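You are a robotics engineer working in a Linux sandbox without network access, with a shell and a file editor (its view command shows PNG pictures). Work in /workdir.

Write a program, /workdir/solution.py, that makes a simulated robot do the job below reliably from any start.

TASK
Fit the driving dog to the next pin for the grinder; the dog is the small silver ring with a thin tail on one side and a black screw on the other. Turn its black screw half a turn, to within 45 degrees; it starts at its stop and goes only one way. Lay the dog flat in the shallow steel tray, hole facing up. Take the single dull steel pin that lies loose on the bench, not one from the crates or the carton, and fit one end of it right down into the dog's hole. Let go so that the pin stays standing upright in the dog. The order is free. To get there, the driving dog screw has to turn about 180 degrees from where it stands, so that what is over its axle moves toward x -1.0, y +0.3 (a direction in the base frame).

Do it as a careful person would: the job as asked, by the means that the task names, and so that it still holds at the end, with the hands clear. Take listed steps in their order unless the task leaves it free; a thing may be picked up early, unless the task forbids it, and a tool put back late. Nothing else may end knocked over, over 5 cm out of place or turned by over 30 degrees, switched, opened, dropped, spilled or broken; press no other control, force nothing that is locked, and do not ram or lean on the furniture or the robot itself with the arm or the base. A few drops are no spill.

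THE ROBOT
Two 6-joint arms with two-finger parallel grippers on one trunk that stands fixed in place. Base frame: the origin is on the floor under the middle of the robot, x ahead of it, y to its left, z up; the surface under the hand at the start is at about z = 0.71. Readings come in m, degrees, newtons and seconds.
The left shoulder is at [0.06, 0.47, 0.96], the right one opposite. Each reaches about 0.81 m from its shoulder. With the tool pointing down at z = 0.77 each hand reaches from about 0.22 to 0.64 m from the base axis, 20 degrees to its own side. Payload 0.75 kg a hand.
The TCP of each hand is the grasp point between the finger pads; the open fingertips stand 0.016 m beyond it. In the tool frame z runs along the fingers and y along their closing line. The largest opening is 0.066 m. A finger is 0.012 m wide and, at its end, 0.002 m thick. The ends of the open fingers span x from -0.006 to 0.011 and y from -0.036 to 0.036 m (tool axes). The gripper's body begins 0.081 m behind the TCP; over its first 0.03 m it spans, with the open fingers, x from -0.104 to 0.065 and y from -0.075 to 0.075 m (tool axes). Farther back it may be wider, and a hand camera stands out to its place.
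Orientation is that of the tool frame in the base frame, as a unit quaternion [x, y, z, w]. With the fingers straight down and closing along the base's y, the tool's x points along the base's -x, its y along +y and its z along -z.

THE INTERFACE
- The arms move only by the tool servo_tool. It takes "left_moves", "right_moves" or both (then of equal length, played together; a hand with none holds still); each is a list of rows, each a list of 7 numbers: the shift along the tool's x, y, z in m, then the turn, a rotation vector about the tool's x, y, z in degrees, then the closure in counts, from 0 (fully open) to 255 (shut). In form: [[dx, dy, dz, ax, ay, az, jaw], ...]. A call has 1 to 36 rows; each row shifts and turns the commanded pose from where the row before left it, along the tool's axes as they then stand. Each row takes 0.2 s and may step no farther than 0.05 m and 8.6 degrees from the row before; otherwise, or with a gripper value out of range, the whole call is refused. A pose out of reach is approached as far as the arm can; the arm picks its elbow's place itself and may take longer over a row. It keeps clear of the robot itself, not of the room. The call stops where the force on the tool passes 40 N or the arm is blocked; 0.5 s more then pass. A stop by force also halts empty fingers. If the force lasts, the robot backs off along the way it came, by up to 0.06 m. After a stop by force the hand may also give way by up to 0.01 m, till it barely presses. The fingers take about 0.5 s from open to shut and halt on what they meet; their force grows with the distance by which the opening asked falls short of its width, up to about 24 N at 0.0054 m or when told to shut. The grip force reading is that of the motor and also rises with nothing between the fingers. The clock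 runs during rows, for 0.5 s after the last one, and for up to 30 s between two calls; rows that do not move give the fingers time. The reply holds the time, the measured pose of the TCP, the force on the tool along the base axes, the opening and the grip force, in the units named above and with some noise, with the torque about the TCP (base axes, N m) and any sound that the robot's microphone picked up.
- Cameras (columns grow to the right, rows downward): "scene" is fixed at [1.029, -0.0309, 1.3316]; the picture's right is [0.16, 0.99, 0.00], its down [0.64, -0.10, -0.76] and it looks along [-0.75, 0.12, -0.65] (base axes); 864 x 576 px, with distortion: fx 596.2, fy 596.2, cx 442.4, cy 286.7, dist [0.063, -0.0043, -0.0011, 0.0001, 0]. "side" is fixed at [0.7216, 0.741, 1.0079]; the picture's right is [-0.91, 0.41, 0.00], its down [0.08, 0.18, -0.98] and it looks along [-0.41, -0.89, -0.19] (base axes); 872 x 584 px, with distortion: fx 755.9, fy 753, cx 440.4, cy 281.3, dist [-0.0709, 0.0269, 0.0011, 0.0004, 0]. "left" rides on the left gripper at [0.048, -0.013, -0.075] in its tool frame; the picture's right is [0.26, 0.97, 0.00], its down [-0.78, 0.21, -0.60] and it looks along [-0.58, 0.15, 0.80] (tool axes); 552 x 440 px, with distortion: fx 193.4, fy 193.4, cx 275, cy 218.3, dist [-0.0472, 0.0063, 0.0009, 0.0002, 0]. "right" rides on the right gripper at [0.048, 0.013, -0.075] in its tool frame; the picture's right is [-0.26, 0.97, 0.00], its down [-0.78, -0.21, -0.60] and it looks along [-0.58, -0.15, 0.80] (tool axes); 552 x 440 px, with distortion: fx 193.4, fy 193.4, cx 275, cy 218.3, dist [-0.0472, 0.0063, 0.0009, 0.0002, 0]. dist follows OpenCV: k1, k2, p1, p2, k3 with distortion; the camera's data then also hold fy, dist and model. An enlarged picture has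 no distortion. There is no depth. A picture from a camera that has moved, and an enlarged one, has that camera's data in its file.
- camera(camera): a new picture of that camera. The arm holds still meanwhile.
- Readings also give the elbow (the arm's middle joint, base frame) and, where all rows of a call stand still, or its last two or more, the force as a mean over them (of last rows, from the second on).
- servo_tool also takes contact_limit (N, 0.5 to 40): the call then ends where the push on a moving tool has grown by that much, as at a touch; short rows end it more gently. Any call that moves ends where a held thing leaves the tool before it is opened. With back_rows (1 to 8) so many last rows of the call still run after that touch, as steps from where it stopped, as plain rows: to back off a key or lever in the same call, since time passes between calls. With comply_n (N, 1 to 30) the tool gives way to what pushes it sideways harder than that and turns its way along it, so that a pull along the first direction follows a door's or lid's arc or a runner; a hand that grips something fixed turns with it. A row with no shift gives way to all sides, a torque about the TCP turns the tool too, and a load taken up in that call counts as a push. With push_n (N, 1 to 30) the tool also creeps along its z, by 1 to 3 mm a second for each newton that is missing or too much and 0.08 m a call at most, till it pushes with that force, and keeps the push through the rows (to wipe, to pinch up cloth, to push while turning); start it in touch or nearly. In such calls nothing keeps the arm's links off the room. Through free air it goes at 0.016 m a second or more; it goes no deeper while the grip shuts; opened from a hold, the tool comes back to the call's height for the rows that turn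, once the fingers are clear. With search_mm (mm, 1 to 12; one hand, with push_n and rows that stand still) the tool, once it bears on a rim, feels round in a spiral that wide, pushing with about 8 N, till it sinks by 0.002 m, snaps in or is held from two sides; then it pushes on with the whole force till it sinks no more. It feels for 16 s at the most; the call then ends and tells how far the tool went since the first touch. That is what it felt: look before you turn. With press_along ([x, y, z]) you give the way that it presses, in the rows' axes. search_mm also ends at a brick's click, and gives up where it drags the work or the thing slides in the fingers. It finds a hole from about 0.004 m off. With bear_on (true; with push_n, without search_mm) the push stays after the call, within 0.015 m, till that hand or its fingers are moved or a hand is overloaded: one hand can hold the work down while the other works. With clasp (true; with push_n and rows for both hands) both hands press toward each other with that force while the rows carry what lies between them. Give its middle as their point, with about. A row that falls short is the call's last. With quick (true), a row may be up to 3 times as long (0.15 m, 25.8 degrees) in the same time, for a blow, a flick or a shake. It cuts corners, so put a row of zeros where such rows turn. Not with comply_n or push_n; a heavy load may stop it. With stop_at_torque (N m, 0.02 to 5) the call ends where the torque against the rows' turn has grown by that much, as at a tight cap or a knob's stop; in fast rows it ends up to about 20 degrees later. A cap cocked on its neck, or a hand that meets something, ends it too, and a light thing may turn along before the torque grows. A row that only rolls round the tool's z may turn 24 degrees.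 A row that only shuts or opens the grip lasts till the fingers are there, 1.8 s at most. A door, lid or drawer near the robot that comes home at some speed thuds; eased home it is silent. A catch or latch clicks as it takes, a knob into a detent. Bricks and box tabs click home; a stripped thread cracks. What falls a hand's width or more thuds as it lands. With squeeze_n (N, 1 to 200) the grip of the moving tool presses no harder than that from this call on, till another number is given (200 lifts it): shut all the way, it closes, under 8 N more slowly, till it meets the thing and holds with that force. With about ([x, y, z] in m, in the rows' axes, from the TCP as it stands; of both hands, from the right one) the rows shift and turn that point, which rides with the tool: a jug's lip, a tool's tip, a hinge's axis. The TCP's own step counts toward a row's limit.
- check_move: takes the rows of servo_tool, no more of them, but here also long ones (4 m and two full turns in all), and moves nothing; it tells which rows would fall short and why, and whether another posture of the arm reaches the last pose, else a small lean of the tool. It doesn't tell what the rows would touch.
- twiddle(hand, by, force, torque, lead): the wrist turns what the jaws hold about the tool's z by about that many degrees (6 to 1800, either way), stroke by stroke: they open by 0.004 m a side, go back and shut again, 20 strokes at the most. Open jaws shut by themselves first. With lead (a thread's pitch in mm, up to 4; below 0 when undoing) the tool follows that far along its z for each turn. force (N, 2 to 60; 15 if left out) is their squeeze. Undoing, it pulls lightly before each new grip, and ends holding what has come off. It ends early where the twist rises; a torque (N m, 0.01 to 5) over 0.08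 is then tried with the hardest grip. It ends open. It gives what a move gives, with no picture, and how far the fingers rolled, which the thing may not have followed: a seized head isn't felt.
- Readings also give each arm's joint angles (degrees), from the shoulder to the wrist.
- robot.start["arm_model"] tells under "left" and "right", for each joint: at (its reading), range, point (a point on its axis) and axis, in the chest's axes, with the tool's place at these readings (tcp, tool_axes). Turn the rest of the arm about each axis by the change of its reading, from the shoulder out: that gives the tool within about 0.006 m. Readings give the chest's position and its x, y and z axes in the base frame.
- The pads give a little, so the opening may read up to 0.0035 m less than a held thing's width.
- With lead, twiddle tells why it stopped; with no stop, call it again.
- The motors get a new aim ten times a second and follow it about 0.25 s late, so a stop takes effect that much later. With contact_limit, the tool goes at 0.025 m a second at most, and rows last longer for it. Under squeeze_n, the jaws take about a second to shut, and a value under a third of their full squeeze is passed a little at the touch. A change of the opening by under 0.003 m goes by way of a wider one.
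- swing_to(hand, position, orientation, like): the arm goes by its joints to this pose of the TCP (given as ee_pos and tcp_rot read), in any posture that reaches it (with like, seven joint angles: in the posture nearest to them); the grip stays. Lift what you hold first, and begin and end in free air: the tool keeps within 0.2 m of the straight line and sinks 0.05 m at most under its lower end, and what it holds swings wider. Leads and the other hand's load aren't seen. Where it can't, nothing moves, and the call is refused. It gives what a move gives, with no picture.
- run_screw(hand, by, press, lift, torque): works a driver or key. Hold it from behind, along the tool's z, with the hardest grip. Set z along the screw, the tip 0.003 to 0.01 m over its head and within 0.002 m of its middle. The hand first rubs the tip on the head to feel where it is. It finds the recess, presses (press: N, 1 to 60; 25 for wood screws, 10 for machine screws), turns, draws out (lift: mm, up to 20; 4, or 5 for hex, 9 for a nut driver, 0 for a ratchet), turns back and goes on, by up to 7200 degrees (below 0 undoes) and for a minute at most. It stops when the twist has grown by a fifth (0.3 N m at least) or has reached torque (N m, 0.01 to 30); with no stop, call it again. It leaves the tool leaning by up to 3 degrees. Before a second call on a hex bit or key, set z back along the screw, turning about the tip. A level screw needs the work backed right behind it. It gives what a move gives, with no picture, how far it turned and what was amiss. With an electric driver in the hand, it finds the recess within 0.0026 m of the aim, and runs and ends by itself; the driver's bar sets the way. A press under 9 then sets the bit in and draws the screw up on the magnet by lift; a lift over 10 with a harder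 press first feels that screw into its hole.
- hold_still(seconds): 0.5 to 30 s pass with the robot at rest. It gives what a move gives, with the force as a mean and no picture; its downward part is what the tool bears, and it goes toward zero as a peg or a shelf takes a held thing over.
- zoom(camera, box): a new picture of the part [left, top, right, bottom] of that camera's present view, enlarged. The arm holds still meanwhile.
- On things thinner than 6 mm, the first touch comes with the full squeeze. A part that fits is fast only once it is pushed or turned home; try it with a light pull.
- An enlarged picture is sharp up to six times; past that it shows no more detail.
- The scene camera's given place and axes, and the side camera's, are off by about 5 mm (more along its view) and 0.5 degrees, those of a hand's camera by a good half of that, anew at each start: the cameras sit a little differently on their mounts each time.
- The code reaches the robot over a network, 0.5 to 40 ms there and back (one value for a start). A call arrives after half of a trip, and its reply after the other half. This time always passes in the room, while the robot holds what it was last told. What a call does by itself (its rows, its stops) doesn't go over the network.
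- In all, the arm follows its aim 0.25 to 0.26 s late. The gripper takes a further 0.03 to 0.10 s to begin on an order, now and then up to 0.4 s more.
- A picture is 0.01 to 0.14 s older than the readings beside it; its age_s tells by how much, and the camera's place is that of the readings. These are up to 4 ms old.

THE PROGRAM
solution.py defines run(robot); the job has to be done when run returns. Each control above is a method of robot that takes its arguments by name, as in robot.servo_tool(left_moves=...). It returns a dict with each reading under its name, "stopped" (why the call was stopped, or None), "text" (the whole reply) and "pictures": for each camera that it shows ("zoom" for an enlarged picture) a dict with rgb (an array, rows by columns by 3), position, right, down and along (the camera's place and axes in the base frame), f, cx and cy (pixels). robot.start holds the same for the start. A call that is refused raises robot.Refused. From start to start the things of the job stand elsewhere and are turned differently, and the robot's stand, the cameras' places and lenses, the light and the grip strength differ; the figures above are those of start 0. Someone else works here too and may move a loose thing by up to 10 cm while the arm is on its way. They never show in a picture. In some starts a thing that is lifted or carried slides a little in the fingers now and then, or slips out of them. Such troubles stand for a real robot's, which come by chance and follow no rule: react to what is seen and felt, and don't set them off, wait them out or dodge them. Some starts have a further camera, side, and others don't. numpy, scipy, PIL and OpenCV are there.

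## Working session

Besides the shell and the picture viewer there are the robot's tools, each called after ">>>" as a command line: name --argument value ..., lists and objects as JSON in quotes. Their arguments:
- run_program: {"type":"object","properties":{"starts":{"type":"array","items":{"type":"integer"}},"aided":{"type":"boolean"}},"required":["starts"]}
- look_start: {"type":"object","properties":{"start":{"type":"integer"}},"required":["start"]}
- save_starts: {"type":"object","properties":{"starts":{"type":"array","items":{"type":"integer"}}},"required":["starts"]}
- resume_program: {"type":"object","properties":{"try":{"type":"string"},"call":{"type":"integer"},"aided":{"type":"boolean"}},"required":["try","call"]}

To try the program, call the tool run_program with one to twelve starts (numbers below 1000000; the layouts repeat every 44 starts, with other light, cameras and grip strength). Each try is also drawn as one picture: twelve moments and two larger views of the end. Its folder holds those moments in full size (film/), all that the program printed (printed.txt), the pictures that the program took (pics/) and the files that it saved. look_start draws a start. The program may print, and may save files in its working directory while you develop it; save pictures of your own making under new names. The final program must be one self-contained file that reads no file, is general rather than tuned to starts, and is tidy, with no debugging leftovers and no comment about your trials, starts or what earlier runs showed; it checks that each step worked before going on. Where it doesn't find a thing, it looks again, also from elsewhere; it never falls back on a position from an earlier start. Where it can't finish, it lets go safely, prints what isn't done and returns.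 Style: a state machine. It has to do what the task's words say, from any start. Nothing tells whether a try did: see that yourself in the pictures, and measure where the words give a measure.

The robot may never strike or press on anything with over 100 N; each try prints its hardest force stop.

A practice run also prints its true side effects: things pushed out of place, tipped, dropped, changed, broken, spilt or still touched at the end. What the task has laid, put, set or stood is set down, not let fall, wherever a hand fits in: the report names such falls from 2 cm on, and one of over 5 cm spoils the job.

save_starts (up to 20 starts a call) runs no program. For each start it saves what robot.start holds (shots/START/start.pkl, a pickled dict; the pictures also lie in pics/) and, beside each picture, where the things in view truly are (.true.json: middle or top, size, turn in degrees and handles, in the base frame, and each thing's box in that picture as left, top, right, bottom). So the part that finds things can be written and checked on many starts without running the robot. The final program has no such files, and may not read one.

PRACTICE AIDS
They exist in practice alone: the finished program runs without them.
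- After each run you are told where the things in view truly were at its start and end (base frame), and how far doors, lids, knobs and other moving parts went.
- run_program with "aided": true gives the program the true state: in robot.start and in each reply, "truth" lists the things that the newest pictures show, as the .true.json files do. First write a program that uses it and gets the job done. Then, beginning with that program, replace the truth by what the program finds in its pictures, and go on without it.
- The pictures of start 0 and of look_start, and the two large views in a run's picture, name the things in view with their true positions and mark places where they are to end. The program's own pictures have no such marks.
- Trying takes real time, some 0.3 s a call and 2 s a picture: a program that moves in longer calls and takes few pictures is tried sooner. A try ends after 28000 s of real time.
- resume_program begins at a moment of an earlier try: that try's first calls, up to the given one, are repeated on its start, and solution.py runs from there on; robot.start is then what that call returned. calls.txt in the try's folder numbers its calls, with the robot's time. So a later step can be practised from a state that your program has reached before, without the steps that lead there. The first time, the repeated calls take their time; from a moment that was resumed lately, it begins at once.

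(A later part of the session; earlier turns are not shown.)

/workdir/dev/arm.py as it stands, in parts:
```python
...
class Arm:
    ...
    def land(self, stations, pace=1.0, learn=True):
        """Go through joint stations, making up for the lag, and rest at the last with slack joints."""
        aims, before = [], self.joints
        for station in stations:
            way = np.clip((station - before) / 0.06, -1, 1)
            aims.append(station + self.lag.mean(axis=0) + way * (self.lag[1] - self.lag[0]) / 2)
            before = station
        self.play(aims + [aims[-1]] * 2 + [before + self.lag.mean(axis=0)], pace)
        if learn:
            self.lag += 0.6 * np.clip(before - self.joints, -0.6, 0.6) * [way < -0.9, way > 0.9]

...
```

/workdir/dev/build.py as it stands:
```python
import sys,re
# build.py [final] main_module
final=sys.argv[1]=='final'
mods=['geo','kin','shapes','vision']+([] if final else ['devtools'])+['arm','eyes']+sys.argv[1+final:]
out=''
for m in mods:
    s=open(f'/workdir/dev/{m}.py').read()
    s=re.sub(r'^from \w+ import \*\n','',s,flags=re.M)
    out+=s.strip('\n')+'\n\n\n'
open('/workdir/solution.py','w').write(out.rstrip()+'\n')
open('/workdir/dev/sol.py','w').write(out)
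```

>>> run_program --starts '[7]' --aided true

```text
start 7: the program crashed; ended at 24 s after 19 calls; force stops 0; side effects: dog is still touched; picture: runs/010_start7/film.png
truly, at the start (base frame, m): driving dog screw middle [0.418, 0.019, 0.717], turned to 0.0 degrees (shut 0.0, open 450.0); driving dog middle [0.386, -0.013, 0.717], turned 45.0 degrees; steel tray top [0.596, 0.0, 0.713], turned -107.0 degrees; unground steel pin middle [0.382, -0.183, 0.716], turned 44.0 degrees; driving dog bore top [0.398, -0.001, 0.71], turned 25.0 degrees; steel tray middle [0.596, 0.0, 0.722], turned -107.0 degrees; tool drawer middle [0.415, -0.1, 0.607], slid to 0.0 (shut 0.0, open 0.3)
truly, at the end (base frame, m): driving dog screw middle [0.418, 0.019, 0.717], turned to 0.0 degrees (shut 0.0, open 450.0); driving dog middle [0.386, -0.013, 0.717], turned 45.0 degrees; steel tray top [0.596, 0.0, 0.713], turned -107.0 degrees; unground steel pin middle [0.382, -0.183, 0.716], turned 44.0 degrees; driving dog bore top [0.398, -0.002, 0.71], turned 25.0 degrees; tool drawer middle [0.415, -0.1, 0.607], slid to 0.0 (shut 0.0, open 0.3); steel tray middle [0.596, 0.0, 0.722], turned -107.0 degrees; rubber stamp middle [0.75, -0.02, 0.749], turned 90.0 degrees; supplies drawer middle [0.415, 0.4, 0.607], slid to 0.0 (shut 0.0, open 0.3); index card middle [0.74, -0.16, 0.711], turned -90.0 degrees
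truly, parts that move: driving dog screw turns from 0 (shut) to 450 (open) degrees: 0 at the start, 0 to 0 on the way, 0 at the end; tool drawer slides from 0 (shut) to 300 (open) mm: 0 at the start, 0 to 0 on the way, 0 at the end; supplies drawer slides from 0 (shut) to 300 (open) mm: 0 at the start, 0 to 0 on the way, 0 at the end
Traceback (most recent call last):
  File "solution.py", line 774, in run
    E.zoom('side',apply(D,DOG.bounds),0.02)
    ~~~~~~^^^^^^^^^^^^^^^^^^^^^^^^^^^^^^^^^
  File "solution.py", line 720, in zoom
    wide = self.wide[camera]
           ~~~~~~~~~^^^^^^^^
KeyError: 'side'
```

```bash
cd /workdir; tail -n +10 runs/010*/out.txt
```

```text
  [6] right dog q=0.68 seen=1.00 off [ 0.2  0.2 -0.3 -0.2 -0.1 -0. ]
   sight right dog [-0.43 -0.29  0.35  0.14  0.11 -0.06] 0.1
bias [-0.31 -0.16  0.05  1.25 -0.1   2.68]
miss [-0.44  0.31  0.35  0.34 -0.19  0.07] [[-0.14 -1.3  -0.39 -1.57 -0.32 -0.56]
 [ 0.15  0.61  0.6   0.62  0.07  1.34]]
  [7] right dog q=0.75 seen=1.00 off [ 0.1 -0.2  0.2  0.  -0.   0.1]
at t 22.0 open 0.05 0.2 F [-0.1, -0.5, -1.4] [0.16, 0.19, 0.19] screw:0.0 dog:[0.386, -0.013, 0.717],y45.0,t0,0.71 pin:[0.382, -0.183, 0.716],y44.0,t0,0.71
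shut t 23.9 open 0.0328 33.0 F [0.0, -0.8, -0.1] [0.17, 0.16, 0.25] screw:0.0 dog:[0.386, -0.013, 0.717],y45.0,t0,0.71 pin:[0.382, -0.183, 0.716],y44.0,t0,0.71
  [8] right dog q=0.72 seen=0.93 off [ 0.  -0.5  0.1 -0.1  0.1 -0. ]
```

```bash
cd /workdir/dev; sed -i "s/E.zoom('side'/E.zoom('scene'/" exp1.py; sed -i "s/\* \[way < -0.9, way > 0.9\]/* [way < -0.9, way > 0.9] * (1, 1, 1, 0, 1, 0)/" arm.py; python3 build.py exp1
```

```text
(no output)
```

>>> run_program --starts '[7]' --aided true

```text
start 7: the program crashed; ended at 61 s after 45 calls; force stops 0; side effects: dog is still touched; dog screw is still touched; dog doesn't lie flat; picture: runs/011_start7/film.png
truly, at the start (base frame, m): driving dog screw middle [0.418, 0.019, 0.717], turned to 0.0 degrees (shut 0.0, open 450.0); driving dog middle [0.386, -0.013, 0.717], turned 45.0 degrees; steel tray top [0.596, 0.0, 0.713], turned -107.0 degrees; unground steel pin middle [0.382, -0.183, 0.716], turned 44.0 degrees; driving dog bore top [0.398, -0.001, 0.71], turned 25.0 degrees; steel tray middle [0.596, 0.0, 0.722], turned -107.0 degrees; tool drawer middle [0.415, -0.1, 0.607], slid to 0.0 (shut 0.0, open 0.3)
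truly, at the end (base frame, m): driving dog screw middle [0.418, 0.025, 0.808], turned to 90.9 degrees (shut 0.0, open 450.0); driving dog middle [0.42, -0.017, 0.791], turned 94.0 degrees; steel tray top [0.596, 0.0, 0.713], turned -107.0 degrees; unground steel pin middle [0.382, -0.183, 0.716], turned 44.0 degrees; driving dog bore top [0.419, 0.001, 0.791], turned 72.0 degrees; steel tray middle [0.596, 0.0, 0.722], turned -107.0 degrees; tool drawer middle [0.415, -0.1, 0.607], slid to 0.0 (shut 0.0, open 0.3); rubber stamp middle [0.75, -0.02, 0.749], turned 90.0 degrees; index card middle [0.74, -0.16, 0.711], turned -90.0 degrees; supplies drawer middle [0.415, 0.4, 0.607], slid to 0.0 (shut 0.0, open 0.3); red reject bin middle [0.63, -0.39, 0.772], turned -90.0 degrees
truly, parts that move: driving dog screw turns from 0 (shut) to 450 (open) degrees: 0 at the start, 0 to 90.9 on the way, 90.9 at the end; tool drawer slides from 0 (shut) to 300 (open) mm: 0 at the start, 0 to 0 on the way, 0 at the end; supplies drawer slides from 0 (shut) to 300 (open) mm: 0 at the start, 0 to 0 on the way, 0 at the end
Traceback (most recent call last):
  File "solution.py", line 789, in run
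    B.line(head(D,roll),learn=False);tt(f'roll{roll}',B); A.read(B.reply); look(B,DOG,D,False)
    ~~~~~~^^^^^^^^^^^^^^^^^^^^^^^^^^
  File "solution.py", line 624, in line
    raise Setback(f"the {self.side} arm can't reach")
<run_path>.Setback: the left arm can't reach
```

```bash
cd /workdir; tail -n +19 runs/011*/out.txt | sed 's/ pin:.*//'
```

```text
lift t 26.4 open 0.0328 32.9 F [0.2, -2.9, -2.6] [0.29, 0.04, 0.25] screw:0.0 dog:[0.384, -0.016, 0.76],y45.0,t1,0.752
  [9] right dog q=0.77 seen=0.93 off [-0.1 -0.1  0.1 -0.  -0.  -0. ]
  [10] right dog q=0.73 seen=0.91 off [-0.1  0.  -1.4 -0.3 -1.3  3.2]
[ 38.33  47.16  91.93 -80.21 -46.23  42.9 ] [ 31.2   37.04 107.32 104.13  50.46 -53.1 ]
  [11] left dog q=0.54 seen=0.95 off [10.3  1.   7.4 -1.   4.2  4.5]
  [12] left dog q=0.63 seen=0.95 off [-0.7 -1.  -0.5 -1.4 -0.7 -2.1]
near t 40.4 open 0.035 0.2 F [-1.0, 0.3, -1.5] [-0.15, 0.06, -0.02] screw:0.0 dog:[0.42, -0.016, 0.79],y94.0,t24,0.77
  [13] left dog q=0.58 seen=0.95 off [-0.4  0.2 -0.2  0.  -0.  -0.1]
at t 46.5 open 0.035 0.0 F [-0.8, 0.0, 0.2] [0.3, -0.04, 0.07] screw:0.0 dog:[0.42, -0.016, 0.791],y94.0,t24,0.77
[-0.41  0.34  0.89  0.03 -0.12 -0.15] : 0.0325
right_grasp_force: 32.5
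right_joint angles: [38.4, 47.1, 0.0, 92.0, -80.2, -46.3, 42.9]
right_elbow: [0.2641, -0.3082, 1.121]
left joints allow a turn about the tool's z of: [120.0, -220.0]
chest position: [-0.0001, -0.0, 0.96]
chest axes: [[1.0, 0.0, 0.0], [0.0, 1.0, 0.0], [0.0, 0.0, 1.0]]
shut t 52.5 open 0.0112 33.2 F [-3.5, 2.5, -0.5] [0.2, -0.04, 0.2] screw:0.0 dog:[0.42, -0.016, 0.791],y94.0,t23,0.771
roll-45 t 56.2 open 0.0112 33.1 F [2.7, -1.3, -4.3] [-0.48, 0.04, -0.2] screw:45.3 dog:[0.42, -0.016, 0.791],y94.0,t23,0.771
  [14] left dog q=0.68 seen=0.67 off [ 0.1 -0.4 -0.4 -1.  -0.1  0.1]
roll0 t 60.6 open 0.0112 33.2 F [4.2, -4.8, -5.0] [-0.36, 0.01, 0.0] screw:90.8 dog:[0.421, -0.017, 0.791],y94.0,t23,0.771
  [15] left dog q=0.73 seen=0.72 off [ 0.3 -0.7 -0.1 -1.2 -0.   0.2]
```

```bash
cd /workdir; ls; ls dev; wc -l dev/*.py; cat dev/build.py dev/geo.py dev/kin.py
```

```text
dev
mont.py
pics
runs
shots
solution.py
start0
tools_list.py
__pycache__
arm.py
arm0.py
build.py
dbg.py
devtools.py
exp1.py
eyes.py
geo.py
kin.py
o0
o1
shapes.py
sol.py
t1.py
t2.py
t3.py
t4.py
t5.py
t6.py
t7.py
vision.py
   96 dev/arm.py
   97 dev/arm0.py
   11 dev/build.py
   53 dev/dbg.py
   48 dev/devtools.py
   47 dev/exp1.py
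  109 dev/eyes.py
   79 dev/geo.py
   79 dev/kin.py
  145 dev/shapes.py
  795 dev/sol.py
   16 dev/t1.py
   25 dev/t2.py
   18 dev/t3.py
   16 dev/t4.py
   24 dev/t5.py
   25 dev/t6.py
   17 dev/t7.py
  183 dev/vision.py
 1883 total
import sys,re
# build.py [final] main_module
final=sys.argv[1]=='final'
mods=['geo','kin','shapes','vision']+([] if final else ['devtools'])+['arm','eyes']+sys.argv[1+final:]
out=''
for m in mods:
    s=open(f'/workdir/dev/{m}.py').read()
    s=re.sub(r'^from \w+ import \*\n','',s,flags=re.M)
    out+=s.strip('\n')+'\n\n\n'
open('/workdir/solution.py','w').write(out.rstrip()+'\n')
open('/workdir/dev/sol.py','w').write(out)
import numpy as np
import cv2
from scipy.spatial.transform import Rotation

# --------------------------------------------------------------------------- geometry

EX, EY, EZ = np.eye(3)


def unit(v):
    v = np.asarray(v, float)
    return v / np.maximum(np.linalg.norm(v, axis=-1, keepdims=True), 1e-12)


def pose(position=(0, 0, 0), axes=None):
    T = np.eye(4)
    T[:3, 3] = position
    if axes is not None:
        T[:3, :3] = axes
    return T


def turn(degrees, about=(0, 0, 0)):
    """The turn by a rotation vector, in degrees, about a point."""
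    R = cv2.Rodrigues(np.radians(np.asarray(degrees, float)))[0]
    return pose(about - R @ about, R)


def inv(T):
    return pose(-T[:3, :3].T @ T[:3, 3], T[:3, :3].T)


def apply(T, points):
    return np.asarray(points) @ T[:3, :3].T + T[:3, 3]


def rotvec(T):
    return Rotation.from_matrix(T[:3, :3]).as_rotvec(degrees=True)


def gap(A, B):
    """Distance (m) and angle (degrees) between two poses."""
    return np.linalg.norm(A[:3, 3] - B[:3, 3]), np.linalg.norm(rotvec(inv(A) @ B))


def offset(A, B):
    """The shift (mm) and the turn (degrees) from A to B, along the base axes."""
    return np.r_[1000 * (B[:3, 3] - A[:3, 3]), rotvec(B @ inv(A))]


def blend(A, B, s):
    T = A @ turn(s * rotvec(inv(A) @ B))
    T[:3, 3] = A[:3, 3] + s * (B[:3, 3] - A[:3, 3])
    return T


def angle(a, b):
    return np.degrees(np.arccos(np.clip(unit(a) @ unit(b), -1, 1)))


def swing(a, b, about=(0, 0, 0)):
    """The shortest turn that takes direction a to direction b."""
    return turn(unit(np.cross(a, b)) * angle(a, b), about)


def flat(x, y, z, yaw):
    return pose((x, y, z)) @ turn(yaw * EZ)


def heading(v):
    return np.degrees(np.arctan2(v[1], v[0]))


def raised(T, height):
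    return pose(height * EZ) @ T


def wrap(degrees):
    return (degrees + 180) % 360 - 180
from geo import *
import math

# --------------------------------------------------------------------------- kinematics


class Chain:
    """One arm: waist, shoulder, elbow and a three-axis wrist. The bias is what the joints truly add to their readings."""

    TOOL = np.array([[0., 0, 1], [0, 1, 0], [-1, 0, 0]])
    MOVING = [0, 1, 3, 4, 5, 6]

    def __init__(self, model, chest):
        point = np.array(model["point"]) + chest
        upper = point[3] - point[1]
        self.shoulder = point[1]
        self.upper = np.linalg.norm(upper)
        self.crook = angle(upper, EZ) * np.sign(np.cross(EZ, upper) @ model["axis"][1]) - model["at"][1]
        self.fore = np.linalg.norm(point[5] - point[3])
        self.hand = np.linalg.norm(np.array(model["tcp"]) + chest - point[5])
        mirror = np.sign(model["axis"][0][2])
        self.sign = np.array([mirror, 1, 1, mirror, 1, mirror])
        self.low, self.high = np.array(model["range"])[self.MOVING].T
        self.bias = np.zeros(6)

    def frames(self, joints):
        """The tool's pose, and each joint's place and axis."""
        q = (joints + self.bias) * self.sign + (0, self.crook - 90, -self.crook, 0, 0, 0)
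        R, place, places, axes = np.eye(3), self.shoulder, [], []
        for value, axis, link in zip(np.radians(q), (EZ, EY, EY, EX, EY, EX), (0, self.upper, self.fore, 0, 0, self.hand)):
            places.append(place)
            axes.append(R @ axis)
            R = R @ cv2.Rodrigues(value * axis)[0]
            place = place + link * R[:, 0]
        return pose(place, R @ self.TOOL), np.array(places), np.array(axes) * self.sign[:, None]

    def forward(self, joints):
        return self.frames(joints)[0]

    def jacobian(self, joints, point=None):
        """Millimetres and degrees of a point on the tool for a degree of each joint."""
        T, places, axes = self.frames(joints)
        levers = (T[:3, 3] if point is None else point) - places
        return np.vstack([1000 * np.radians(np.cross(axes, levers).T), axes.T])

    def inverse(self, T):
        """Both wrist postures for a tool pose, whatever the joints' ranges; none if it is too far."""
        x, y, z = T[:3, 3] - self.hand * T[:3, 2] - self.shoulder
        span = math.sqrt(x * x + y * y + z * z)
        cosine = (span ** 2 - self.upper ** 2 - self.fore ** 2) / (2 * self.upper * self.fore)
        if abs(cosine) >= 1:
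            return []
        waist, bend = math.atan2(y, x), math.acos(cosine)
        lean = math.acos(z / span) - math.atan2(self.fore * math.sin(bend), self.upper + self.fore * cosine)
        cw, sw, cf, sf = math.cos(waist), math.sin(waist), math.cos(lean + bend), math.sin(lean + bend)
        forearm = np.array([[cw * sf, sw * sf, cf], [-sw, cw, 0], [-cw * cf, -sw * cf, sf]])
        W = forearm @ T[:3, :3] @ self.TOOL.T
        pitch = math.acos(max(-1, min(1, W[0, 0])))
        roll, spin = math.atan2(W[1, 0], -W[2, 0]), math.atan2(W[0, 1], W[0, 2])
        q = np.degrees([waist, lean, bend, roll, pitch, spin]) + (0, -self.crook, self.crook, 0, 0, 0)
        flipped = q * (1, 1, 1, 1, -1, 1) + (0, 0, 0, 180, 0, 180)
        return [wrap(posture * self.sign - self.bias) for posture in (q, flipped)]

    def room(self, joints):
        """Degrees left to the nearest end of a joint's range, a nearly straight elbow counting as one."""
        return min((joints - self.low).min(), (self.high - joints).min(), (joints[2] - self.crook - 8) / 3)

    def follow(self, T, joints, stiffness=1.0):
        """The joints near the given ones that come closest to a pose."""
        weight = np.array([1, 1, 1, stiffness, stiffness, stiffness])
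        q = joints.copy()
        for _ in range(12):
            miss = offset(self.forward(q), T) * weight
            J = self.jacobian(q) * weight[:, None]
            step = np.linalg.solve(J.T @ J + 0.002 * np.eye(6), J.T @ miss + 0.002 * (joints - q))
            q = q + step * min(1, 12 / max(abs(step).max(), 1e-9))
            if abs(step).max() < 0.005:
                break
        return q
```

```bash
cd /workdir; cat dev/shapes.py dev/vision.py
```

```text
from kin import *
from scipy.spatial import ConvexHull

# --------------------------------------------------------------------------- shapes


def segment(a, b, count):
    """Sample points along a straight edge, each with its tangent."""
    a, b = np.asarray(a, float), np.asarray(b, float)
    s = (np.arange(count)[:, None] + 0.5) / count
    return np.hstack([a + s * (b - a), np.tile(unit(b - a), (count, 1))])


def circle(axis, at, radius, count):
    """Sample points round an axis through the origin, each with its tangent."""
    phase = np.linspace(0, 2 * np.pi, count, endpoint=False)[:, None]
    spoke = np.cos(phase) * EY + np.sin(phase) * np.cross(axis, EY)
    return np.hstack([at * axis + radius * spoke, np.cross(axis, spoke)])


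def flanks(axis, start, end, radius, count, eye):
    """The two lines that bound a cylinder as seen from the eye."""
    across = eye - (eye @ axis) * axis
    ratio = radius / max(np.linalg.norm(across), radius)
    front = unit(across)
    side = np.cross(axis, front) * np.sqrt(1 - ratio ** 2)
    feet = [radius * (ratio * front + sign * side) for sign in (-1, 1)]
    return np.vstack([segment(foot + start * axis, foot + end * axis, count) for foot in feet])


def corners(xs, ys, zs):
    return np.array([(x, y, z) for x in xs for y in ys for z in zs], float)


class Solid:
    """A convex body, as the half-spaces that bound it."""

    def __init__(self, planes):
        self.planes = planes

    @classmethod
    def around(cls, points):
        return cls(np.unique(ConvexHull(points).equations.round(7), axis=0))

    @classmethod
    def rod(cls, axis, start, end, radius, bevel=0.0):
        rings = [(start, radius - bevel), (start + bevel, radius), (end - bevel, radius), (end, radius - bevel)]
        return cls.around(np.vstack([circle(axis, at, r, 20)[:, :3] for at, r in rings])).grown(-0.0001)

    def moved(self, T):
        return Solid(self.planes @ inv(T))

    def grown(self, margin):
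        return Solid(self.planes - (0, 0, 0, margin))

    def distance(self, points):
        return (points @ self.planes[:, :3].T + self.planes[:, 3]).max(axis=-1)

    def hides(self, eye, points):
        outside = points @ self.planes[:, :3].T + self.planes[:, 3]
        rate = (eye - points) @ self.planes[:, :3].T + 1e-12
        cut = -outside / rate
        return np.where(rate < 0, cut, 0).max(axis=1, initial=0) < np.where(rate > 0, cut, 1).min(axis=1, initial=1)


class Dog:
    """Origin in the middle of the ring, x toward the screw, z along the hole."""

    name = "dog"
    RING, BORE, REST = 0.017, 0.0065, 0.007
    TAIL, TAIL_END = 0.0035, -0.050
    HEAD, HEAD_START, HEAD_END = 0.0067, 0.023, 0.034
    period, yaw_step = 360, 8
    bounds = corners((TAIL_END, HEAD_END), (-RING, RING), (-REST, REST))
    solids = [Solid.rod(EZ, -REST, REST, RING, 0.001), Solid.rod(EX, TAIL_END, HEAD_START, TAIL - 0.0005),
              Solid.rod(EX, HEAD_START, HEAD_END, HEAD - 0.0003)]
    rims = np.vstack([circle(EZ, s * z, r, n) for s in (-1, 1) for z, r, n in
                      ((0.007, 0.016, 36), (0.006, 0.017, 36), (0.007, 0.007, 20))]
                     + [circle(EX, TAIL_END, TAIL - 0.0005, 8), circle(EX, HEAD_START, HEAD - 0.0002, 18),
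                        circle(EX, HEAD_END, HEAD - 0.0002, 18)])
    halo = np.vstack([segment((-0.06, s * 0.018, 0), (-0.03, s * 0.018, 0), 3) for s in (-1, 1)]
                     + [segment((-0.03, s * 0.04, 0), (0.05, s * 0.04, 0), 6) for s in (-1, 1)]
                     + [segment((x, -0.012, 0), (x, 0.012, 0), 4) for x in (-0.066, 0.054)])[:, :3]

    def edges(self, eye):
        return np.vstack([self.rims, flanks(EZ, -0.006, 0.006, self.RING, 5, eye),
                          flanks(EX, self.TAIL_END + 0.001, -self.RING, self.TAIL, 12, eye),
                          flanks(EX, self.HEAD_START, self.HEAD_END, self.HEAD, 6, eye)])


class Pin:
    """Origin in the middle, x along the pin."""

    name = "pin"
    HALF, REST = 0.075, 0.006
    period, yaw_step = 180, 1.5
    bounds = corners((-HALF, HALF), (-REST, REST), (-REST, REST))
    solids = [Solid.rod(EX, -HALF, HALF, REST, 0.001)]
    rims = np.vstack([circle(EX, x, 0.005, 16) for x in (-HALF, HALF)])
    halo = np.vstack([segment((-0.08, y, 0), (0.08, y, 0), 6) for y in (-0.03, -0.02, 0.02, 0.03)]
                     + [segment((x, -0.012, 0), (x, 0.012, 0), 6) for x in (-0.092, 0.092)])[:, :3]

    def edges(self, eye):
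        return np.vstack([self.rims, flanks(EX, 0.001 - self.HALF, self.HALF - 0.001, self.REST, 40, eye)])


class Tray:
    """Origin in the middle of the rim, x along the long side."""

    name = "tray"
    LONG, WIDE, WALL, REST, FLOOR = 0.1, 0.065, 0.003, 0.025, 0.003
    period, yaw_step = 180, 1.5
    bounds = corners((-LONG, LONG), (-WIDE, WIDE), (-REST, 0))
    solids = [Solid.around(bounds).grown(-0.002)]
    halo = circle(EZ, 0, 1, 24)[:, :3] * (0.17, 0.135, 0)

    def edges(self, eye):
        lines = []
        for inset, z in ((0.0003, -0.0003), (self.WALL - 0.0003, -0.0003), (0.0005, 0.001 - self.REST)):
            x, y = self.LONG - inset, self.WIDE - inset
            for s in (-1, 1):
                lines += [segment((0.008 - x, s * y, z), (x - 0.008, s * y, z), 14),
                          segment((s * x, 0.008 - y, z), (s * x, y - 0.008, z), 10)]
        return np.vstack(lines)


class Fingers:
    """The two fingers at a given opening, in the tool frame."""

    TIP = np.array([(-1.3, -0.25, 16), (8.5, -0.15, 16.2), (8.5, 1.35, 16.2), (-1.3, 1.35, 16)]) / 1000
    KNEE = np.array([(-17, 4.1, -28), (17.8, 2.75, -28), (17.8, 19.9, -28), (-17, 19.9, -28)]) / 1000
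    ROOT = corners((-0.029, 0.027), (0.007, 0.026), (-0.044, -0.056))

    def __init__(self, opening):
        self.sides = [pose((0, s * opening / 2, 0), np.diag([1, s, 1])) for s in (-1, 1)]
        parts = [Solid.around(np.vstack([self.KNEE, end])).grown(-0.0003) for end in (self.TIP, self.ROOT)]
        self.solids = [part.moved(side) for part in parts for side in self.sides]
        self.bounds = corners((-0.008, 0.012), (-opening / 2 - 0.006, opening / 2 + 0.006), (0, 0.016))

    def edges(self, eye):
        lines = [(self.TIP[0], self.TIP[1], 8)] + [(a, a + 0.5 * (b - a), 12) for a, b in zip(self.TIP, self.KNEE)]
        return np.vstack([segment(apply(side, a), apply(side, b), n) for a, b, n in lines for side in self.sides])


DOG, PIN, TRAY = Dog(), Pin(), Tray()
from shapes import *
from collections import namedtuple

# --------------------------------------------------------------------------- vision

Fit = namedtuple("Fit", "pose quality seen covariance")
DOWNWARD = np.diag([1., -1, -1])
BINS = 12


class View:
    """A picture with its camera, and the solids known to stand in the camera's way."""

    def __init__(self, image, frame, focus, centre, lens=(0, 0, 0, 0, 0), screens=()):
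        self.image, self.frame, self.lens, self.screens = image, frame, lens, list(screens)
        self.focus, self.centre = np.asarray(focus, float), np.asarray(centre, float)
        self.size = np.array(image.shape[1::-1])
        self.slopes = {}

    @classmethod
    def of(cls, picture):
        axes = Rotation.from_matrix(np.column_stack([picture[k] for k in ("right", "down", "along")])).as_matrix()
        return cls(np.asarray(picture["rgb"], np.float32), pose(picture["position"], axes),
                   (picture["f"], picture.get("fy", picture["f"])), (picture["cx"], picture["cy"]),
                   picture.get("dist", (0, 0, 0, 0, 0)))

    @property
    def eye(self):
        return self.frame[:3, 3]

    def project(self, points):
        local = (points - self.eye) @ self.frame[:3, :3]
        x, y = np.moveaxis(local[..., :2] / np.maximum(local[..., 2:], 1e-3), -1, 0)
        k1, k2, p1, p2, k3 = self.lens
        r = np.minimum(x * x + y * y, 4)
        gain = 1 + r * (k1 + r * (k2 + r * k3)) + 2 * p1 * np.clip(y, -2, 2) + 2 * p2 * np.clip(x, -2, 2)
        return np.stack([x * gain + p2 * r, y * gain + p1 * r], -1) * self.focus + self.centre

    def holds(self, pixels, border=3):
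        return ((pixels > border) & (pixels < self.size - 1 - border)).all(axis=-1)

    def flattened(self, axes, middle, half, step):
        """The picture redrawn on the plane through a point, at so many metres a pixel."""
        half = np.ceil(np.asarray(half) / step)
        grid = np.stack(np.meshgrid(np.arange(-half[0], half[0] + 1), np.arange(-half[1], half[1] + 1)), -1)
        source = self.project(middle + step * grid @ axes[:, :2].T).astype(np.float32)
        shrink = step * self.focus[0] / np.linalg.norm(middle - self.eye)
        image = cv2.GaussianBlur(self.image, (0, 0), max(0.3, 0.4 * shrink))
        local = (middle - self.eye) @ axes
        return View(cv2.remap(image, source, None, cv2.INTER_CUBIC, borderMode=cv2.BORDER_REPLICATE),
                    pose(self.eye, axes), [local[2] / step] * 2, half - local[:2] / step, screens=self.screens)

    def slope(self, blur):
        """The picture's gradients, in units of what a plain surface shows."""
        if blur not in self.slopes:
            image = cv2.GaussianBlur(self.image, (0, 0), blur)
            gx, gy = (cv2.Scharr(image, -1, *order) / 32 for order in ((1, 0), (0, 1)))
            plain = np.percentile(np.sqrt((gx[::3, ::3] ** 2 + gy[::3, ::3] ** 2).sum(-1)), 35) + 0.25
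            self.slopes[blur] = gx / plain, gy / plain
        return self.slopes[blur]

    def edge_maps(self):
        """For each direction, how surely an edge facing that way passes each pixel."""
        gx, gy = self.slope(0.8)
        maps = []
        for phase in np.arange(BINS) * np.pi / BINS:
            c, s = math.cos(phase), math.sin(phase)
            across = contrast(gx, gy, c, s)
            beside = [cv2.warpAffine(across, np.float32([[1, 0, k * c], [0, 1, k * s]]), across.shape[::-1])
                      for k in (-1, 1)]
            ridge = certainty(across) * (across > 0.9 * np.maximum(*beside))
            maps.append(cv2.GaussianBlur(cv2.dilate(ridge, cv2.getStructuringElement(cv2.MORPH_CROSS, (3, 3))), (0, 0), 0.9))
        return maps

    def outline(self, model, T):
        """A model's visible edge samples: own points, pixels and normals, and the share not screened off."""
        eye = apply(inv(T), self.eye)
        edges = model.edges(eye)
        for solid in model.solids:
            edges = edges[~solid.hides(eye, edges[:, :3])]
        points = apply(T, edges[:, :3])
        pixels = self.project(points)
        free = self.holds(pixels)
        for solid in self.screens:
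            free &= ~solid.hides(self.eye, points)
        along = unit(self.project(points + 1e-4 * edges[:, 3:] @ T[:3, :3].T) - pixels)
        return edges[free, :3], pixels[free], along[free, ::-1] * (1, -1), free.mean()

    def crossings(self, pixels, normals, reach, blur):
        """Where edges cross each normal within reach, and how surely."""
        steps = np.arange(-reach - 1, reach + 2, dtype=float)
        line = pixels[:, None] + steps[:, None] * normals[:, None]
        aside = blur * 2 * normals[:, None, ::-1] * (1, -1)
        gx, gy = (sum(cv2.remap(g, (line + k * aside).astype(np.float32), None, cv2.INTER_CUBIC) for k in (-1, 0, 1)) / 3
                  for g in self.slope(blur))
        profile = contrast(gx, gy, normals[:, 0, None, None], normals[:, 1, None, None])
        before, here, after = profile[:, :-2], profile[:, 1:-1], profile[:, 2:]
        peak = (here > before) & (here >= after)
        where = steps[1:-1] + peak * 0.5 * (after - before) / np.maximum(2 * here - before - after, 1e-6)
        return where, peak * certainty(1.5 * here)


def contrast(gx, gy, c, s):
    across, along = (np.sqrt(np.einsum("...k,...k", g, g)) for g in (gx * c + gy * s, gy * c - gx * s))
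    return np.maximum(across - along, 0) * (along < 0.5 * across)


def certainty(strength):
    return strength ** 2 / (strength ** 2 + 7)


def search(view, model, guesses, reach, keep, crowding=0.0):
    """Slide each guess over a flattened view; the best-matching poses with their scores."""
    step = ((guesses[0][:3, 3] - view.eye) @ view.frame[:3, 2]) / view.focus[0]
    r = int(np.ceil(reach / step))
    maps = [np.pad(m, r) for m in view.edge_maps()]
    clutter = np.max(maps, axis=0)
    found = []
    for T in guesses:
        _, pixels, normals, seen = view.outline(model, T)
        if len(pixels) < 12:
            continue
        bins = np.round(np.arctan2(normals[:, 1], normals[:, 0]) * BINS / np.pi).astype(int) % BINS
        score = np.zeros((2 * r + 1, 2 * r + 1), np.float32)
        for (u, v), k in zip(np.round(pixels).astype(int), bins):
            score += maps[k][v:v + 2 * r + 1, u:u + 2 * r + 1]
        score *= seen ** 0.3 / len(pixels)
        if crowding:
            halo = view.project(apply(T, model.halo))
            for u, v in np.round(halo[view.holds(halo)]).astype(int):
                score -= crowding / len(halo) * clutter[v:v + 2 * r + 1, u:u + 2 * r + 1]
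        _, best, _, where = cv2.minMaxLoc(score)
        depth = (T[:3, 3] - view.eye) @ view.frame[:3, 2]
        found.append((best, pose(view.frame[:3, :2] @ (np.array(where) - r) * depth / view.focus[0]) @ T))
    return sorted(found, key=lambda item: -item[0])[:keep]


def refine(view, model, T, prior, spread, widths=(6, 4, 3, 2, 1.5, 1, 1, 0.8)):
    """Pull a pose onto the picture's edges. The spread (mm and degrees, own axes) ties it to the prior."""
    tie = 1 / np.asarray(spread, float) ** 2
    nudges = [pose(1e-4 * e) for e in np.eye(3)] + [turn(0.1 * e) for e in np.eye(3)]
    for width in widths:
        points, pixels, normals, seen = view.outline(model, T)
        if len(points) < 12:
            return Fit(T, 0.0, seen, np.diag(1 / tie))
        where, sure = view.crossings(pixels, normals, int(2.5 * width + 1), 1.8 if width > 2 else 1.0)
        J = np.column_stack([10 * ((view.project(apply(T @ n, points)) - pixels) * normals).sum(1) for n in nudges])
        away = offset(np.eye(4), inv(prior) @ T)
        step = np.zeros(6)
        for _ in range(4):
            pull = sure * np.exp(-0.5 * ((where - (J @ step)[:, None]) / width) ** 2)
            support = pull.max(axis=1)
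            pull = pull ** 2 / ((pull ** 2).sum(axis=1, keepdims=True) + 0.08) / (1 + width ** 2)
            covariance = np.linalg.inv((J.T * pull.sum(1)) @ J + np.diag(tie))
            step = covariance @ (J.T @ (pull * where).sum(1) - tie * away)
        T = T @ pose(step[:3] / 1000) @ turn(step[3:])
    to_base = np.kron(np.eye(2), T[:3, :3])
    return Fit(T, float(support.mean()), seen, to_base @ covariance @ to_base.T)


def locate(view, model, guess, spread, reach, level=False, yaws=(0,)):
    """Find a model within reach of a guess. With level, it is slid along the bench rather than across the view."""
    middle = guess[:3, 3]
    ray = unit(middle - view.eye)
    axes = DOWNWARD if level else (swing(view.frame[:3, 2], ray) @ view.frame)[:3, :3]
    size = np.linalg.norm(model.bounds, axis=1).max()
    coarse = view.flattened(axes, middle, [1.5 * size + reach] * 2, max(size / 110, reach / 120))
    scatter = np.random.default_rng(0).uniform(-1.6, 1.6, (max(60 // len(yaws), 1), 6)) * spread
    scatter[0] = 0
    guesses = [pose(ray * (ray @ guess[:3, :3] @ d[:3]) / 1000) @ guess @ turn(yaw * EZ) @ turn(d[3:])
               for yaw in yaws for d in scatter]

    def settled(T):
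        prior = guess @ turn(heading((inv(guess) @ T)[:3, 0]) * EZ) if len(yaws) > 1 else guess
        return refine(view, model, T, prior, spread)

    def merit(fit):
        return fit.quality * fit.seen ** 0.2

    best = max([settled(guess)] + [settled(T) for _, T in search(coarse, model, guesses, reach, 4)], key=merit)
    shaken = [best.pose @ turn(sign * min(spread[k], 3) * np.eye(3)[k - 3]) for k in (4, 5) for sign in (-1, 1)]
    shaken += [pose(sign * 0.025 * (middle - view.eye)) @ best.pose for sign in (-1, 1)]
    return max([best] + [settled(T) for T in shaken], key=merit)
```

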